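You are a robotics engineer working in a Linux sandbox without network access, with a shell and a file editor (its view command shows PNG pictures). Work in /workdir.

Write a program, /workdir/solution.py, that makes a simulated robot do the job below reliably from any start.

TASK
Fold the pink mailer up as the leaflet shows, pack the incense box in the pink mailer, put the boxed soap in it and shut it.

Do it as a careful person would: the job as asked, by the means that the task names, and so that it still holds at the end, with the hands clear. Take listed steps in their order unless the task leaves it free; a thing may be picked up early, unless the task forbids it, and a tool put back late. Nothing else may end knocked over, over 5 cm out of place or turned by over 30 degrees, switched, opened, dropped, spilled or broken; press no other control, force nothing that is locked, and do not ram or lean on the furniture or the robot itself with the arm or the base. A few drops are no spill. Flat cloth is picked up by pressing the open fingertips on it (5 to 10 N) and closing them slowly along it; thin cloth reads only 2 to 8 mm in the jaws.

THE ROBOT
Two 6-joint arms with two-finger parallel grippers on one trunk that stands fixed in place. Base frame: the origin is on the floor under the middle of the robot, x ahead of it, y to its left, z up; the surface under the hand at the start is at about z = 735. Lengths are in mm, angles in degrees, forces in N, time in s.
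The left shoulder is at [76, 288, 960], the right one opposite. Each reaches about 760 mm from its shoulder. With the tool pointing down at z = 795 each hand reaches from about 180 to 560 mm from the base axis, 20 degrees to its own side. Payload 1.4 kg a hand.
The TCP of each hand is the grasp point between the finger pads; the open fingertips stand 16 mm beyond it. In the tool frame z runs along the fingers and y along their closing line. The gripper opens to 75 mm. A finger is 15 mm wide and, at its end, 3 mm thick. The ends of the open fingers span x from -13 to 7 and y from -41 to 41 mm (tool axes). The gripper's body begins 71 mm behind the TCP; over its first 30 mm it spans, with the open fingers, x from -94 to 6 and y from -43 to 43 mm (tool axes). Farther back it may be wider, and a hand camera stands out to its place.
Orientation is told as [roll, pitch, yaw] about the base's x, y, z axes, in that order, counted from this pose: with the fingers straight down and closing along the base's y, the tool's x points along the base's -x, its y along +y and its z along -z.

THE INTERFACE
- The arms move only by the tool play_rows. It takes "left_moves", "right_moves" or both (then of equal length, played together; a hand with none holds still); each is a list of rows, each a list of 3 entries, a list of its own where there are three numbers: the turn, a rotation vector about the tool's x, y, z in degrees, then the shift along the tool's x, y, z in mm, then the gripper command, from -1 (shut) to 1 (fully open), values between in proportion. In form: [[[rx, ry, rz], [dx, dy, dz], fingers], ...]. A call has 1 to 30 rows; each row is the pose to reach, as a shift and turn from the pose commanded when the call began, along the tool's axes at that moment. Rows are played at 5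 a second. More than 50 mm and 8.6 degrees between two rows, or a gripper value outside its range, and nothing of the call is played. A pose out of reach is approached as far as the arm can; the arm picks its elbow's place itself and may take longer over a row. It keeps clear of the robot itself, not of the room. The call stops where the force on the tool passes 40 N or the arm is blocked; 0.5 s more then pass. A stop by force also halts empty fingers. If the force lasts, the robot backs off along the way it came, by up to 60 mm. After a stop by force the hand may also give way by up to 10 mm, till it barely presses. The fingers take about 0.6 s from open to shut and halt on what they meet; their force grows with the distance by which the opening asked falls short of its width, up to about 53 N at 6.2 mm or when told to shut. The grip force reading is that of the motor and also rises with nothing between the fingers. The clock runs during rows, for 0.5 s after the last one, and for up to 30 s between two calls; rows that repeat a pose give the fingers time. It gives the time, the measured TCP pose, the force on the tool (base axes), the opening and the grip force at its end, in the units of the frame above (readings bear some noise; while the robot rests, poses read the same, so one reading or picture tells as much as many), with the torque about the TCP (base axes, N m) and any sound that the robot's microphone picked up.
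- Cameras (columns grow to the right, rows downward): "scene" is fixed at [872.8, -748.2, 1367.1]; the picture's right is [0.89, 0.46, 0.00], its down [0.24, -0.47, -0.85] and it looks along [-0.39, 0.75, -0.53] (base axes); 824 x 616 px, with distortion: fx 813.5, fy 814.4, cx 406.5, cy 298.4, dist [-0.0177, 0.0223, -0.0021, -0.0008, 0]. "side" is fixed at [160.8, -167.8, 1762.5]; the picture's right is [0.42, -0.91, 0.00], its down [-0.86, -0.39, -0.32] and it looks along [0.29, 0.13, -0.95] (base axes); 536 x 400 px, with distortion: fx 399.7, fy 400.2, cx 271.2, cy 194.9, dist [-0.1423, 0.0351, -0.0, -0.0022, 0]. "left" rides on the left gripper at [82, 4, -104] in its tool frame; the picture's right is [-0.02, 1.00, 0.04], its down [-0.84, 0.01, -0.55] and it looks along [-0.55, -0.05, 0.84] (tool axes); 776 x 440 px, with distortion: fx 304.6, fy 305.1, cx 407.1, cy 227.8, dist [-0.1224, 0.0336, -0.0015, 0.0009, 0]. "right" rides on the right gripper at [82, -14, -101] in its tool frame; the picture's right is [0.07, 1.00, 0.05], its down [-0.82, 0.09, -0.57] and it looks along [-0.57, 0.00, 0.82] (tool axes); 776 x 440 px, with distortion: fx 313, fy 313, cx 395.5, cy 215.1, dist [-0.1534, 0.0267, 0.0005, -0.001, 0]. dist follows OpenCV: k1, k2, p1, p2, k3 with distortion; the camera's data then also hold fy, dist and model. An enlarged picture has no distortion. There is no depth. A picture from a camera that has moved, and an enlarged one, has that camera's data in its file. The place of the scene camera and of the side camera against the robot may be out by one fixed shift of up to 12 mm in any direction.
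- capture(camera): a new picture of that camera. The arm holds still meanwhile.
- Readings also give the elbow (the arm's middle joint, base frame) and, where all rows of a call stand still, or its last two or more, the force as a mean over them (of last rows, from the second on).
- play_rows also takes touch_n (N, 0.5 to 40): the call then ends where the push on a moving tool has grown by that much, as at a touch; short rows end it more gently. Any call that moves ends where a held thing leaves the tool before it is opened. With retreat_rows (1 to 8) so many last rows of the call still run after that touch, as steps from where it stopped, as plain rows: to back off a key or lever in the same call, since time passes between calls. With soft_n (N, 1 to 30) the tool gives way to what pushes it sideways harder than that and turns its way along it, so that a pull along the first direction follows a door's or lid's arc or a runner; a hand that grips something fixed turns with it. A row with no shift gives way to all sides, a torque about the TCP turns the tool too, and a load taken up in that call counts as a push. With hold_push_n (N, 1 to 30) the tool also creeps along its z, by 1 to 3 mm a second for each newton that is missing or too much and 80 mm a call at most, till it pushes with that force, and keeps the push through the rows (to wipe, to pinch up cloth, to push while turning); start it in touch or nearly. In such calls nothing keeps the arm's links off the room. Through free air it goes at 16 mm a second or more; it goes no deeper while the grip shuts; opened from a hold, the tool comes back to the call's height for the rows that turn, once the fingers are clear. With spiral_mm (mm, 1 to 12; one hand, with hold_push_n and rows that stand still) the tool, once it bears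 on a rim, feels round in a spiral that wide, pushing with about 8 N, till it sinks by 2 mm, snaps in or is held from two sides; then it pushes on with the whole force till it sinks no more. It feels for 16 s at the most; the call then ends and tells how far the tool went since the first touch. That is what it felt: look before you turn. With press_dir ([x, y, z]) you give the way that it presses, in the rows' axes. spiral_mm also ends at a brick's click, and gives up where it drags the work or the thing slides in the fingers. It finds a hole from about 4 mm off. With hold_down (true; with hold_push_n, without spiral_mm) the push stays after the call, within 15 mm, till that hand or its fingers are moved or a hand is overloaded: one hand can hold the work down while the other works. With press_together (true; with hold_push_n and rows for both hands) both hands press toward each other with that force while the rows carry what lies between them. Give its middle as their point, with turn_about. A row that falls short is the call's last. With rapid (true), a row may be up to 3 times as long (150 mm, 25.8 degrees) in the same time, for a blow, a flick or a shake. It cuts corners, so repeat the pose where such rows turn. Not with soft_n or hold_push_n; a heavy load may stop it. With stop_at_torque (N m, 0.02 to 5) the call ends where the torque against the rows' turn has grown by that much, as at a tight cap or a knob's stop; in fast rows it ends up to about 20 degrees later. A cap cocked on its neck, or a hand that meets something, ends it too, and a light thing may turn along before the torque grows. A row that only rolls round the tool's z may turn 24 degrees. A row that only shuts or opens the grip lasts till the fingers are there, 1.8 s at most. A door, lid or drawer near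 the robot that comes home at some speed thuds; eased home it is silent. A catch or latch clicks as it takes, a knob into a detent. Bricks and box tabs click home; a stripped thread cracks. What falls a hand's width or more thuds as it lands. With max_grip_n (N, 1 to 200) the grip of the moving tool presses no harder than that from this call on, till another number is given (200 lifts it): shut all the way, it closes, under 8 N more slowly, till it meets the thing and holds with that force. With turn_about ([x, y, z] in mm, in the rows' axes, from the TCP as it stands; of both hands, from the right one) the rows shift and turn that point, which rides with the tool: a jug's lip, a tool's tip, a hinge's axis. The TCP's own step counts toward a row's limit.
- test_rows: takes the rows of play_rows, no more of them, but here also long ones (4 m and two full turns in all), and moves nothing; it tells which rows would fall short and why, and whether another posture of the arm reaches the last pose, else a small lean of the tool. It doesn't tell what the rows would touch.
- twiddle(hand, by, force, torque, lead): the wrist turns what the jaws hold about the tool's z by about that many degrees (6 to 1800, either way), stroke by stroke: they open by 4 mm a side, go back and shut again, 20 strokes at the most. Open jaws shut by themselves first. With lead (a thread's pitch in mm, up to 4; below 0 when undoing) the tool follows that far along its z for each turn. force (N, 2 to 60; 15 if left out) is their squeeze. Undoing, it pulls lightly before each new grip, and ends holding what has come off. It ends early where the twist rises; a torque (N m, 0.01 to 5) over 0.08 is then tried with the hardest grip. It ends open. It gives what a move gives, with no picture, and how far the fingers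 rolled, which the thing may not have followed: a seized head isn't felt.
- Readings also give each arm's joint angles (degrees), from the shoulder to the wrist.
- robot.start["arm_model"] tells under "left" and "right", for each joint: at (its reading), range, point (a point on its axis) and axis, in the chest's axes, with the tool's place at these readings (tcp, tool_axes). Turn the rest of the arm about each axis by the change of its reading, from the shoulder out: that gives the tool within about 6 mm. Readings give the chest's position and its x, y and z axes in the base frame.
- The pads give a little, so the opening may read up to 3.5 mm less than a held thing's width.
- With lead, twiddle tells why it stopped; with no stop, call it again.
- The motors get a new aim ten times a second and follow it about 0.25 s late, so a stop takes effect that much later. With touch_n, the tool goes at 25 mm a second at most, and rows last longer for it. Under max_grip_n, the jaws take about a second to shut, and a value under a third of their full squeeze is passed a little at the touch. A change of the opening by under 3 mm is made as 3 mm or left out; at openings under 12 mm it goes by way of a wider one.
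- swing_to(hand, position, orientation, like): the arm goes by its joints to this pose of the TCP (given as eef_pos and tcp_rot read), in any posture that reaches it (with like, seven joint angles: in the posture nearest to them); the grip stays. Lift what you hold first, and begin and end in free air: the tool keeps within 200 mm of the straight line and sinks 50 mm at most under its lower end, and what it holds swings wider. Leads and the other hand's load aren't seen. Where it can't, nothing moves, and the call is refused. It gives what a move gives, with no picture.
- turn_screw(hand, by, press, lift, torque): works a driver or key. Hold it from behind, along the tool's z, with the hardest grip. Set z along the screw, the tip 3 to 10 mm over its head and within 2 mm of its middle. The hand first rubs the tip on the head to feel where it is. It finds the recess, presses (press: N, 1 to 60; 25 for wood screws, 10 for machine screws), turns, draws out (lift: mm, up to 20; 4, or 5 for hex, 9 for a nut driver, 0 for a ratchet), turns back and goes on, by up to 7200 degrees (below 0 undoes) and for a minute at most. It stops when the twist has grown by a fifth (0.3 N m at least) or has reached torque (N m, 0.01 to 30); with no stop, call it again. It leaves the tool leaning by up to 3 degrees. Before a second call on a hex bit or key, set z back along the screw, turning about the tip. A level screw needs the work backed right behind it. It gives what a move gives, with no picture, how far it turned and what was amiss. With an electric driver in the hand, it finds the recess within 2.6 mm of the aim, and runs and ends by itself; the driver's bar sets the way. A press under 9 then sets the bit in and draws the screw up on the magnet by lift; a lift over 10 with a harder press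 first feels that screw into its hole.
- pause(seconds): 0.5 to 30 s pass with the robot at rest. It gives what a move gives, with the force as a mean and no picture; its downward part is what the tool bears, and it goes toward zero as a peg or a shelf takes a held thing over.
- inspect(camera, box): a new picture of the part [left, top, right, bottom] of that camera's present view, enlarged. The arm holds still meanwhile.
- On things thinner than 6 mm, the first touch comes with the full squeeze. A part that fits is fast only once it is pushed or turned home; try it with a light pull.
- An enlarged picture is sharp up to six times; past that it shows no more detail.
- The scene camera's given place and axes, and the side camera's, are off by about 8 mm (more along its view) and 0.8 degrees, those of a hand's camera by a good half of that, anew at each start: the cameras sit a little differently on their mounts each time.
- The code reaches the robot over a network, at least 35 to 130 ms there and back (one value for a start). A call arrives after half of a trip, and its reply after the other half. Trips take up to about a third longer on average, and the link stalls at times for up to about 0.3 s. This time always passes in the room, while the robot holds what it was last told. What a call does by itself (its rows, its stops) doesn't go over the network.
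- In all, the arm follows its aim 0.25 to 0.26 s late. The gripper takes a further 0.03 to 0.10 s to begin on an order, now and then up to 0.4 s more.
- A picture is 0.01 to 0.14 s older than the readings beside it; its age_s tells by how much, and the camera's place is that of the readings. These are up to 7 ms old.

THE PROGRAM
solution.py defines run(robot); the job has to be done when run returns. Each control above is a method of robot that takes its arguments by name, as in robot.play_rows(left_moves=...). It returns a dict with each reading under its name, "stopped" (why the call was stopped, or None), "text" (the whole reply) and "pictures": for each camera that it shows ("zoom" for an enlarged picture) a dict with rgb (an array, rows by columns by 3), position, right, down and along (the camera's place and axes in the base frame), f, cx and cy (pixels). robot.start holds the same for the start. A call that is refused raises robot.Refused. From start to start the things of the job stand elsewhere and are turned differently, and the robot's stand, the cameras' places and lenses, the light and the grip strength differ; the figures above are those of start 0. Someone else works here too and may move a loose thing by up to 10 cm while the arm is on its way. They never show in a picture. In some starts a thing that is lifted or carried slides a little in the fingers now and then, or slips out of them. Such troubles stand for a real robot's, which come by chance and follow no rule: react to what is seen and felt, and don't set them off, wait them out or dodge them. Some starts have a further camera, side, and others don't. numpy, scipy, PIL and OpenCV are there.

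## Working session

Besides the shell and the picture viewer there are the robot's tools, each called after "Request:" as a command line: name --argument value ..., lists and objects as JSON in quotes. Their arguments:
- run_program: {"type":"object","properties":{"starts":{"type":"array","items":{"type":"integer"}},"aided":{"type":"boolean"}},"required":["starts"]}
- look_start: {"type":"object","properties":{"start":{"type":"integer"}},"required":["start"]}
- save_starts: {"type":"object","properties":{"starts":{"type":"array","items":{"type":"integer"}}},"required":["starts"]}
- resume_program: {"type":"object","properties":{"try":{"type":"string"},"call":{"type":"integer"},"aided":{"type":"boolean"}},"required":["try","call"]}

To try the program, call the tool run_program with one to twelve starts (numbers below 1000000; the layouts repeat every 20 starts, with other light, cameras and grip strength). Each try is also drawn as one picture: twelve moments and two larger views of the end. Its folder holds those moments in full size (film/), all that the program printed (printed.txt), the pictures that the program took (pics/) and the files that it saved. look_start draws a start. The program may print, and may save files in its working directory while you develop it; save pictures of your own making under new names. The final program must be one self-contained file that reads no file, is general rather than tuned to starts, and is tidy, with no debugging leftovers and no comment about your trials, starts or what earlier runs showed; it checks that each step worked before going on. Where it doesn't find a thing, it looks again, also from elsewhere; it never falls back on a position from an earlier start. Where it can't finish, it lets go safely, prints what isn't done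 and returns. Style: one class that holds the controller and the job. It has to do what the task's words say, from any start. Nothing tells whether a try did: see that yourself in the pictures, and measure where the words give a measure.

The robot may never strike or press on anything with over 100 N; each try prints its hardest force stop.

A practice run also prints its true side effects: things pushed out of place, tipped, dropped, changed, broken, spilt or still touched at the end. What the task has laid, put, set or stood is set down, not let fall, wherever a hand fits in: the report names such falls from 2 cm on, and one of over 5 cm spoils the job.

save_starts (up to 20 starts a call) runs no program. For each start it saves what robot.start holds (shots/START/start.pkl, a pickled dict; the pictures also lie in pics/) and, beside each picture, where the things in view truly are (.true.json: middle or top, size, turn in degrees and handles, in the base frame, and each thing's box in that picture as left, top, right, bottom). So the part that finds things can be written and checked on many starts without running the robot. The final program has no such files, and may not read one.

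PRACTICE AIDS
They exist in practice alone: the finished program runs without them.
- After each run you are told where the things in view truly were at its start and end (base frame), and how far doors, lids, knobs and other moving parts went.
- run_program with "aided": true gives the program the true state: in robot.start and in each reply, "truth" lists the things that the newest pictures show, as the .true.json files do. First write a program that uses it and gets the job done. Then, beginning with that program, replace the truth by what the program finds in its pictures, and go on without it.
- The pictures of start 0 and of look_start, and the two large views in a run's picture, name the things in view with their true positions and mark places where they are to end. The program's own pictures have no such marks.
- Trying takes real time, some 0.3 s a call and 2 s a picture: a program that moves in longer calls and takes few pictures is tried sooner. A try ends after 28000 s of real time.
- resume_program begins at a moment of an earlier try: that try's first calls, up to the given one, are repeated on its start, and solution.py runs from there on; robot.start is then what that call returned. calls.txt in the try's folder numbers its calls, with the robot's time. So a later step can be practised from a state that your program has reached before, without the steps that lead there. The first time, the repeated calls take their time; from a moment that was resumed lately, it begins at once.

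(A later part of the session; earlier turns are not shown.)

```bash
cd /workdir; wc -l dev/*.py
```

```text
    25 dev/base0.py
     9 dev/build.py
    41 dev/cal0.py
    41 dev/cal1.py
    28 dev/cal2.py
    11 dev/cam.py
    68 dev/dry.py
     4 dev/e.py
     8 dev/e1.py
     9 dev/e_close.py
     6 dev/ed.py
    59 dev/fit0.py
    99 dev/harness.py
    47 dev/lib.py
   210 dev/p1_geom.py
   249 dev/p2_vision.py
   309 dev/p3_ctrl.py
   601 dev/p4_job.py
    34 dev/shapes.py
    18 dev/show.py
  1876 total
```

```bash
cd /workdir; cat dev/p1_geom.py dev/p3_ctrl.py
```

```text
"""Folds the pink mailer, packs the incense box and the soap, and shuts the lid.

Lengths are in mm, angles in degrees. The table frame is the base frame, levelled, with z = 0
on the table top. The mailer's frame has its origin under the middle of its floor, u to its
right and v towards the lid. A hand's pose is a 4 x 4 matrix at the ends of its fingers.
"""
import re
from types import SimpleNamespace

import cv2
import numpy as np
from scipy.ndimage import gaussian_filter1d
from scipy.spatial.transform import Rotation

HANDS = ("left", "right")
SIDE = {"left": -1, "right": 1}
OTHER = {"left": "right", "right": "left"}


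# ---------------------------------------------------------------- rigid motions

def turn(vector):
    """The rotation matrix of a rotation vector."""
    return cv2.Rodrigues(np.radians(np.asarray(vector, float)))[0]


def turn_vector(matrix):
    return Rotation.from_matrix(matrix[:3, :3]).as_rotvec(degrees=True)


def frame(position=(0, 0, 0), axes=np.eye(3)):
    pose = np.eye(4)
    pose[:3, :3], pose[:3, 3] = axes, position
    return pose


def about(point, vector):
    """The motion that turns by a rotation vector about a point."""
    axes = turn(vector)
    return frame(point - axes @ point, axes)


def on_table(x, y, yaw):
    return frame((x, y, 0), turn((0, 0, yaw)))


def heading(pose):
    return np.degrees(np.arctan2(pose[1, 0], pose[0, 0]))


def inverse(pose):
    return frame(-pose[:3, 3] @ pose[:3, :3], pose[:3, :3].T)


def carry(pose, points):
    return np.asarray(points, float) @ pose[:3, :3].T + pose[:3, 3]


def difference(goal, pose):
    """The shift and the turn that lead from pose to goal."""
    return np.r_[goal[:3, 3] - pose[:3, 3], turn_vector(goal[:3, :3] @ pose[:3, :3].T)]


def nudged(pose, step):
    return frame(pose[:3, 3] + step[:3], turn(step[3:]) @ pose[:3, :3])


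def sin(angle):
    return np.sin(np.radians(angle))


def cos(angle):
    return np.cos(np.radians(angle))


def wrapped(angle, period=360):
    return (angle + period / 2) % period - period / 2


def solve(residuals, start, spread, scale, rounds=3, centre=None):
    """Robust Gauss-Newton fit, with a prior of the given spread round centre."""
    x = np.array(start, float)
    centre = x.copy() if centre is None else centre
    prior = np.asarray(spread, float) ** -2.0
    for _ in range(rounds):
        r = residuals(x)
        slope = np.array([(residuals(x + 0.01 * e) - r) / 0.01 for e in np.eye(len(x))]).T
        step = np.zeros(len(x))
        for width in (4, 2, 1, 1):
            weighted = slope.T / (1 + ((r + slope @ step) / (scale * width)) ** 2)
            step = -np.linalg.solve(weighted @ slope + np.diag(prior),
                                    weighted @ r + prior * (x - centre))
        x += step
    return x


# ---------------------------------------------------------------- the arms

JOINTS = [0, 1, 3, 4, 5, 6]
DOWN = np.diag([-1.0, 1.0, -1.0])
FINGER_END = frame((0, 0, 14.5))
OPENING = 75.0
FRICTION_LAG = np.array([0.19, 0.35, 0.25, 0.25, 0.25, 0.23])
STIFFNESS = np.radians([80.0, 80.0, 80.0, 10.0, 10.0, 10.0])
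MOST_TRIM = np.array([0.5, 0.7, 0.8, 1.2, 1.0, 0.8])
MOST_EFFORT = np.array([1.5, 2.0, 2.0, 5.0, 5.0, 2.0])
GIVE = np.array([0.1, 0.08, 0.05, 0.3, 0.3, 0.3])


def chain(model, angles):
    """The TCP's pose in the chest's frame, with each joint's axis and a point on it."""
    axes, shift = np.eye(3), np.zeros(3)
    directions, points = np.empty((6, 3)), np.empty((6, 3))
    for j in range(6):
        directions[j], points[j] = axes @ model.axis[j], axes @ model.point[j] + shift
        axes = axes @ turn(model.axis[j] * (angles[j] - model.at[j]))
        shift = points[j] - axes @ model.point[j]
    return frame(shift, axes) @ model.tool, directions, points


def jacobian(point, directions, points):
    """Shift of a point and turn of the tool for each degree of each joint."""
    return np.r_[np.radians(np.cross(directions, point - points)).T, directions.T]


def weight_torques(tool, directions, points):
    """A rough figure of the torque (N m) that the arm's own weight puts on each joint."""
    centres = np.array([points[0], (points[1] + points[2]) / 2, (points[2] + points[3]) / 2,
                        points[4], points[5], carry(tool, (-44, 0, -90))])
    weights = 9.81e-3 * np.array([0, 1.3, 1.0, 0.45, 0.35, 0.7])[:, None]
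    moment = (np.cumsum((weights * centres)[::-1], 0) - np.cumsum(weights[::-1], 0) * points[::-1])[::-1]
    return directions[:, 1] * moment[:, 0] - directions[:, 0] * moment[:, 1]


# ---------------------------------------------------------------- the mailer

CARD = 3.0
YIELD = 20.0
BLANK_EDGES = [
    [(12, -121.7), (90, -121.7)],
    [(92, -120), (120, -118), (145.3, -104.3), (145.3, -66)],
    [(147, -60.7), (156, -60.7)],
    [(158, -56.8), (224.5, -53.5), (224.5, -43)],
    [(224.5, -19), (224.5, 19)],
    [(224.5, 43), (224.5, 53.5), (158, 56.8)],
    [(156, 60.7), (147, 60.7)],
    [(145.3, 66), (145.3, 104.3), (120, 118), (92, 120)],
    [(90, 125.6), (100, 130), (113, 140.7), (126, 156), (136.1, 173), (136.1, 211), (83, 229.8)],
    [(77.6, 238), (77.6, 271), (75, 281), (67, 290), (56, 292.7), (0, 292.7)],
]
SLOT_EDGES = [[(84.9, v), (84.9, v + 24.5), (89.3, v + 24.5), (89.3, v), (84.9, v)] for v in (-43.5, 19)]


def along(lines, gap):
    """Points along lines that run anticlockwise round the card, with outward normals."""
    points, normals = [], []
    for line in lines:
        for a, b in zip(np.array(line[:-1], float), np.array(line[1:], float)):
            length = np.linalg.norm(b - a)
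            count = max(1, int(length / gap))
            for t in (np.arange(count) + 0.5) / count:
                points.append([*(a + t * (b - a)), CARD])
                normals.append([(b[1] - a[1]) / length, (a[0] - b[0]) / length, 0])
    return np.array(points), np.array(normals)


def edge_points(lines, gap=3.0):
    """Like along(), for the right half's edges and their mirror images."""
    return [np.r_[half, half * (-1, 1, 1)] for half in along(lines, gap)]


def panel_table():
    """For each panel: its parent, a point and the axis of its crease, and its outline when flat."""
    def both(half):
        return half + [(-u, v) for u, v in half[::-1]]

    panels = {"floor": (None, (0, 59), (-1, 0), both([(93.3, -59), (93.3, 59)])),
              "front": ("floor", (0, -59), (-1, 0), both([(90, -121.7), (90, -59)])),
              "back": ("floor", (0, 59), (1, 0), both([(90, 59), (90, 122)])),
              "lid": ("back", (0, 122), (1, 0), both([(82.3, 122), (82.3, 236.8)])),
              "tuck": ("lid", (0, 236.8), (1, 0), both([(77.6, 236.8), (77.6, 271), (75, 281), (67, 290), (56, 292.7)]))}
    ear = [(90, 61.5), (145.3, 61.5), (145.3, 104.3), (120, 118), (90, 120)]
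    wing = [(82.3, 124), (90, 125.6), (100, 130), (113, 140.7), (126, 156), (136.1, 173), (136.1, 211), (82.3, 230)]
    for hand, s in SIDE.items():
        for name, parent, outline in [
                ("front ear", "front", [(u, -v) for u, v in ear[::-1]]), ("back ear", "back", ear), ("wing", "lid", wing),
                ("outer", "floor", [(93.3, -60.7), (156.2, -60.7), (156.2, 60.7), (93.3, 60.7)]),
                ("top", hand + " outer", [(156.2, -57), (163, -57), (163, 57), (156.2, 57)]),
                ("inner", hand + " top", [(163, -56.6), (224.5, -53.5), (224.5, 53.5), (163, 56.6)])]:
            panels[f"{hand} {name}"] = (parent, (s * outline[0][0], 0), (0, -s), [(s * u, v) for u, v in outline[::s]])
    return {name: SimpleNamespace(parent=parent, point=np.array([*point, CARD / 2]), axis=np.array([*axis, 0.0]),
                                  outline=np.c_[outline, np.full(len(outline), CARD / 2)],
                                  rim=along([outline + outline[:1]], 5.0), sides=along([outline + outline[:1]], np.inf))
            for name, (parent, point, axis, outline) in panels.items()}


PANELS = panel_table()


def sided(hand, name):
    return name if name in PANELS else f"{hand} {name}"


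def panel_pose(name, folds):
    """The motion that takes a panel from the flat blank to its place at these fold angles."""
    panel = PANELS[name]
    own = about(panel.point, panel.axis * folds.get(name, 0))
    return own if panel.parent is None else panel_pose(panel.parent, folds) @ own


# ---------------------------------------------------------------- the job

def hand_pose(position, yaw=0.0, lean=(0.0, 0.0)):
    """Fingers down at a position, the gripper's nose towards yaw, its body leaning by (x, y)."""
    forward, aside, _ = np.array([*lean, 0]) @ turn((0, 0, yaw))
    return frame(position, turn((0, 0, yaw)) @ turn((-aside, 0, 0)) @ turn((0, forward, 0)) @ DOWN)


def stop(pose, opening=None, push=(0, 0, 0), offset=0.0):
    """A point of a hand's way: pose, opening, and the force to press with, offset along the jaws."""
    return SimpleNamespace(pose=pose, opening=opening, push=np.array(push, float), offset=offset)


class Interrupted(Exception):
    """A move ended early."""


class Unfinished(Exception):
    """A step did not work, even when tried again."""


class Packer:
    """Controls the two arms and does the job."""

    def __init__(self, robot):
        self.robot = robot
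        self.reading = robot.start
        self.chest = frame(robot.start["chest position"])
        self.levelling = np.array([0.0, -0.75, 0.0])
        self.arms = {hand: self.new_arm(hand) for hand in HANDS}
        self.fixed = {name: frame((0, 0, -735)) @ told_pose(picture)
                      for name, picture in robot.start["pictures"].items() if name not in HANDS}
        self.lenses = dict(robot.start["pictures"])
        self.mailer, self.folds, self.clicks = None, dict.fromkeys(PANELS, 0.0), 0
        self.places, self.pinch = {}, None
        for hand in HANDS:
            self.adopt_reading(hand)

    # ------------------------------------------------------------ where the arms are

    def new_arm(self, hand):
        told = self.reading["arm_model"][hand]
        model = SimpleNamespace(tool=frame(told["tcp"], Rotation.from_matrix(np.transpose(told["tool_axes"])).as_matrix()),
                                **{key: np.array(told[key], float)[JOINTS] for key in ("at", "range", "point", "axis")})
        camera = inverse(self.read_tcp(hand) @ FINGER_END) @ told_pose(self.reading["pictures"][hand])
        return SimpleNamespace(model=model, camera=camera, offsets=np.zeros(6), give=GIVE, mount=np.zeros(3),
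                               trim=np.zeros(6), effort=np.zeros(6), way=np.zeros(6), opening=OPENING)

    def read_tcp(self, hand):
        axes = Rotation.from_euler("xyz", self.reading[hand + "_tcp_rot"], degrees=True).as_matrix()
        return frame(self.reading[hand + "_eef_pos"], axes @ DOWN)

    def read_angles(self, hand):
        """The joints' angles, sharpened by the finer position reading, less the first joint's play."""
        arm = self.arms[hand]
        angles = np.array(self.reading[hand + "_joint angles"])[JOINTS]
        tool, directions, points = chain(arm.model, angles)
        miss = difference(inverse(self.chest) @ self.read_tcp(hand), tool)[:3]
        angles += np.linalg.lstsq(jacobian(tool[:3, 3], directions, points)[:3], miss, rcond=None)[0]
        angles[0] -= 0.13 * arm.way[0]
        return angles

    def true_chain(self, hand, angles):
        """The hand's true pose in the table frame at these angles, and its Jacobian."""
        arm = self.arms[hand]
        sag = arm.give * weight_torques(*chain(arm.model, angles))
        tool, directions, points = chain(arm.model, angles + arm.offsets + sag)
        level = (frame(arm.mount + (0, 0, self.levelling[2] - 735)) @ about(np.array([400, 0, 735]), [*self.levelling[:2], 0])
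                 @ self.chest)
        pose = level @ tool @ FINGER_END
        return pose, jacobian(pose[:3, 3], directions @ level[:3, :3].T, carry(level, points))

    def where(self, hand):
        return self.true_chain(hand, self.read_angles(hand))[0]

    def angles_for(self, hand, pose, angles):
        """Joint angles for a pose; at a joint's end the hand's turn gives way before its place."""
        low, high = self.arms[hand].model.range.T + [[2, 2, 16, 3, 3, 2], [-2, -2, -2, -3, -3, -2]]
        weights = np.array([1, 1, 1, 0.4, 0.4, 0.4])
        angles = np.clip(angles, low, high)
        for _ in range(25):
            reached, slope = self.true_chain(hand, angles)
            miss, free = difference(pose, reached) * weights, np.ones(6)
            for _ in range(3):
                usable = slope * weights[:, None] * free
                step = np.linalg.solve(usable.T @ usable + 1e-3 * np.eye(6), usable.T @ miss)
                free[((angles <= low) & (step < 0)) | ((angles >= high) & (step > 0))] = 0
            angles = np.clip(angles + step / max(1, np.abs(step).max() / 10), low, high)
            if np.abs(step).max() < 0.05:
                break
        return angles, slope

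    def adopt_reading(self, hand):
        """Takes the hand's present pose for its goal."""
        arm = self.arms[hand]
        arm.angles = self.read_angles(hand)
        arm.command = self.command_for(hand, stop(self.where(hand), arm.opening))

    # ------------------------------------------------------------ moving

    def command_for(self, hand, point):
        """The TCP command that brings the soft, sticky arm to a point of its way."""
        arm = self.arms[hand]
        angles, slope = self.angles_for(hand, point.pose, arm.angles)
        arm.way = np.clip(arm.way + (angles - arm.angles) / 0.1, -1, 1)
        arm.angles, arm.goal, arm.opening, arm.push, arm.offset = angles, point.pose, point.opening, point.push, point.offset
        arm.effort = arm.effort * point.push.any()
        torque = np.cross(point.offset * point.pose[:3, 1], point.push)
        strain = (np.degrees(point.push @ slope[:3]) + torque @ slope[3:]) / 1000 / STIFFNESS
        lag = FRICTION_LAG + [0.13, 0, 0, 0, 0, 0]
        arm.aim = np.clip(angles + arm.trim + arm.effort + lag * arm.way + strain, *(arm.model.range.T + [[0.5], [-0.5]]))
        return self.chest @ chain(arm.model, arm.aim)[0]

    def move(self, speed=30.0, grip=None, **ways):
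        """Takes the hands through their stops together, at most speed mm a row; grip limits the squeeze."""
        ways = {hand: way if isinstance(way, list) else [way] for hand, way in ways.items()}
        commands = {hand: [] for hand in ways}
        for k in range(max(map(len, ways.values()))):
            legs = {}
            for hand, way in ways.items():
                arm, end = self.arms[hand], way[min(k, len(way) - 1)]
                legs[hand] = (stop(arm.goal, arm.opening, arm.push), end, difference(end.pose, arm.goal))
            count = 1 + int(max(max(np.linalg.norm(step[:3]) / speed, np.linalg.norm(step[3:]) / min(7, speed),
                                    (np.linalg.norm(end.push) - np.linalg.norm(begin.push)) / 3)
                                for begin, end, step in legs.values()))
            for hand, (begin, end, step) in legs.items():
                opening = begin.opening if end.opening is None else end.opening
                for t in np.arange(1, count + 1) / count:
                    point = stop(nudged(begin.pose, t * step), begin.opening + t * (opening - begin.opening),
                                 begin.push + t * (end.push - begin.push), end.offset)
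                    commands[hand].append((self.command_for(hand, point), point.opening))
        self.play(commands, {"max_grip_n": grip} if grip else {})

    def play(self, commands, options):
        """Plays TCP commands as rows."""
        queue, last = [], {hand: self.arms[hand].command for hand in commands}
        for entries in zip(*commands.values()):
            steps = {hand: difference(pose, last[hand]) for hand, (pose, _) in zip(commands, entries)}
            count = 1 + int(max(max(np.linalg.norm(s[:3]) / 48, np.linalg.norm(s[3:]) / 8) for s in steps.values()))
            for t in np.arange(1, count + 1) / count:
                queue.append({hand: (nudged(last[hand], t * steps[hand]), opening)
                              for hand, (_, opening) in zip(commands, entries)})
            last = {hand: pose for hand, (pose, _) in queue[-1].items()}
        while queue:
            rows = {hand + "_moves": [] for hand in commands}
            for hand in commands:
                back = inverse(self.arms[hand].command)
                for entry in queue[:20]:
                    self.arms[hand].command, opening = entry[hand]
                    step = back @ self.arms[hand].command
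                    rows[hand + "_moves"].append([turn_vector(step).tolist(), step[:3, 3].tolist(),
                                                  float(np.clip(2 * opening / OPENING - 1, -1, 1))])
            self.reading = self.robot.play_rows(**rows, **options)
            self.clicks += (self.reading.get("heard") or "").count("click")
            why = self.reading["stopped"] or ""
            if "left the tool" in why:
                done = int(re.search(r"row (\d+)", why)[1]) - 1
                for hand in commands:
                    self.arms[hand].command = queue[done][hand][0]
                self.anchor(*HANDS)
                del queue[:done]
            elif why or any("out of reach" in key for key in self.reading):
                for hand in commands:
                    self.adopt_reading(hand)
                self.anchor(*HANDS)
                raise Interrupted
            else:
                del queue[:20]

    def go(self, hand, way, speed=30.0, grip=None):
        self.move(speed, grip, **{hand: way})

    def width(self, hand):
        return self.reading[hand + "_grip_width"]

    def jaws(self, hand, opening, grip=200):
        """Works the jaws where the hand stands, and waits till they have stopped."""
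        arm, before = self.arms[hand], np.inf
        for _ in range(12):
            self.go(hand, [stop(arm.goal, opening, arm.push, arm.offset)] * 2, grip=grip)
            if min(abs(self.width(hand) - before), abs(self.width(hand) - opening)) < 0.4:
                break
            before = self.width(hand)

    def settle(self, *hands, within=0.6, rounds=4):
        """Trims the commands till the hands stand at their goals; a pushing hand's trim lasts as long as its push."""
        for _ in range(rounds):
            ways = {}
            for hand in hands:
                arm = self.arms[hand]
                if np.linalg.norm(difference(arm.goal, self.where(hand))[:3]) > within:
                    short = np.clip(arm.angles - self.read_angles(hand), -2.5, 2.5)
                    short[np.abs(short) < 0.04] = 0
                    if arm.push.any():
                        arm.effort = np.clip(arm.effort + 0.9 * short, -MOST_EFFORT, MOST_EFFORT)
                    else:
                        arm.trim = np.clip(arm.trim + 0.9 * short, -MOST_TRIM, MOST_TRIM)
                    arm.way = np.where(short, np.sign(short), arm.way)
                    ways[hand] = [stop(arm.goal, None, arm.push, arm.offset)] * 2
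            if not ways:
                break
            self.move(**ways)

    def parking(self, hand):
        return hand_pose((300, -SIDE[hand] * 330, 200))

    def anchor(self, *hands):
        """Gives the commands anew as absolute poses, since a stop replaces them by the measured poses."""
        for hand in hands:
            arm = self.arms[hand]
            angles = Rotation.from_matrix(arm.command[:3, :3] @ DOWN).as_euler("xyz", degrees=True)
            try:
                self.reading = self.robot.swing_to(hand=hand, position=arm.command[:3, 3].tolist(),
                                                   orientation=angles.tolist())
            except self.robot.Refused as refusal:
                self.note("refused", hand, refusal)
                arm.command = self.chest @ chain(arm.model, self.read_angles(hand) + arm.trim)[0]

    def park(self, *hands):
        self.move(45, **{hand: stop(self.parking(hand)) for hand in hands})

    # ------------------------------------------------------------ calibration on the flat blank

    def capture(self, camera):
        return self.robot.capture(camera=camera)["pictures"][camera]

    def camera_pose(self, camera):
        return self.where(camera) @ self.arms[camera].camera if camera in HANDS else self.fixed[camera]

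    def zoom(self, camera, points):
        """An enlarged picture of some points from a fixed camera, and the turn of its view."""
        lens = self.lenses[camera]
        size = np.array(lens["rgb"].shape[1::-1])
        pixels = project(lens, self.fixed[camera], points)
        half = size * np.clip(np.max(np.ptp(pixels, axis=0) / size), 0.17, 0.98) / 2
        middle = np.clip((pixels.min(0) + pixels.max(0)) / 2, half, size - half)
        box = [int(v) for v in np.r_[middle - half, middle + half]]
        picture = self.robot.inspect(camera=camera, box=box)["pictures"]["zoom"]
        return picture, self.fixed[camera] @ inverse(told_pose(lens)) @ told_pose(picture)

    def find_blank(self):
        """The flat blank's rough place, from every camera that shows it."""
        found = []
        for camera, picture in self.lenses.items():
            pose = self.camera_pose(camera)
            score, place = search_blank(picture, pose)
            found.append((score, place))
        self.mailer = max(found, key=lambda f: f[0])[1]

    def blank_view(self, hand):
        """The hand camera's pose in the blank's frame, with the joint angles and the picture."""
        picture, camera = self.capture(hand), self.camera_pose(hand)
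        seen, agreeing = fit_flat_blank(picture, inverse(self.mailer) @ camera)
        if agreeing < 200:
            seen, agreeing = max((seen, agreeing), fit_flat_blank(picture, inverse(search_blank(picture, camera)[1]) @ camera),
                                 key=lambda fit: fit[1])
        return SimpleNamespace(hand=hand, angles=self.read_angles(hand), camera=seen, good=agreeing > 130, picture=picture,
                               agreeing=agreeing)

    def calibrate(self):
        """Finds the joints' errors, the cameras' places and the table from views of the flat blank."""
        views, apexes = [], {}
        x, y = np.clip(self.mailer[:2, 3], (330, -50), (370, 50))
        for hand in HANDS:
            s = SIDE[hand]
            for dx, out, z, yaw, lean in [(-20, 70, 150, 0, (0, 0)), (20, 120, 70, -40, (-15, 0)),
                                          (-70, 20, 60, -10, (0, 30)), (40, -20, 70, 30, (-25, 20)),
                                          (0, 60, 60, 60, (5, 0)), (30, 150, 80, 100, (0, 25)),
                                          (-60, 90, 60, 50, (-25, 0))]:
                self.go(hand, stop(hand_pose((x + dx, y - s * out, z), s * yaw, (lean[0], -s * lean[1]))), 45)
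                self.settle(hand, within=0, rounds=1)
                views.append(self.blank_view(hand))
            self.go(hand, [stop(frame((0, 0, 80)) @ self.arms[hand].goal), stop(self.parking(hand))], 45)
            light = np.mean([view.picture["rgb"].sum(2) for view in views if view.hand == hand], 0).astype(np.float32)
            guesses = project(self.lenses[hand], FINGER_END @ self.arms[hand].camera, APEXES)
            apexes[hand] = [find_apex(light, guess) for guess in guesses]
        self.note("views", [view.agreeing for view in views], apexes)
        self.fit_arms([view for view in views if view.good], apexes)
        outline = carry(self.mailer, edge_points(BLANK_EDGES, 20)[0] * 1.2)
        for camera, pose in self.fixed.items():
            picture, view = self.zoom(camera, outline)
            seen, agreeing = fit_flat_blank(picture, inverse(search_blank(picture, view)[1]) @ view, (15, 8, 5, 3, 3))
            self.fixed[camera] = self.mailer @ seen @ inverse(view) @ pose
            self.note(camera, agreeing, difference(self.fixed[camera], pose))

    def fit_arms(self, views, apexes):
        cameras = {hand: self.arms[hand].camera for hand in HANDS}

        def misses(x):
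            self.levelling, self.mailer = x[:3], on_table(*x[3:6])
            result = []
            for hand, part in zip(HANDS, x[6:].reshape(2, 21)):
                arm = self.arms[hand]
                arm.offsets, arm.give, arm.camera = part[:6], part[6:12], nudged(cameras[hand], part[12:18])
                arm.mount = part[18:] + (4.1 * arm.offsets[3], 0, 0)
                pixels = project(self.lenses[hand], FINGER_END @ arm.camera, APEXES)
                result += [(pixel - apex) / 0.4 for pixel, apex in zip(pixels, apexes[hand]) if apex is not None]
            for view in views:
                seen = self.mailer @ view.camera @ inverse(self.arms[view.hand].camera)
                result.append(difference(seen, self.true_chain(view.hand, view.angles)[0]) / np.repeat([0.45, 0.12], 3))
            return np.concatenate(result)

        start = np.r_[self.levelling, self.mailer[:2, 3], heading(self.mailer), np.tile(np.r_[[0] * 6, GIVE, [0] * 9], 2)]
        spread = np.r_[0.3, 0.5, 10, 50, 50, 10,
                       np.tile(np.repeat([0.5, 2.5, 0.06, 0.25, 4.5, 0.5, 3.0], 3), 2)]
        best = solve(misses, start, spread, 30.0, rounds=2)
        best = solve(misses, best, spread, 2.5, rounds=2, centre=start)
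        self.note("calibration", np.sqrt(np.mean(misses(best) ** 2)), best.round(2).tolist())
```

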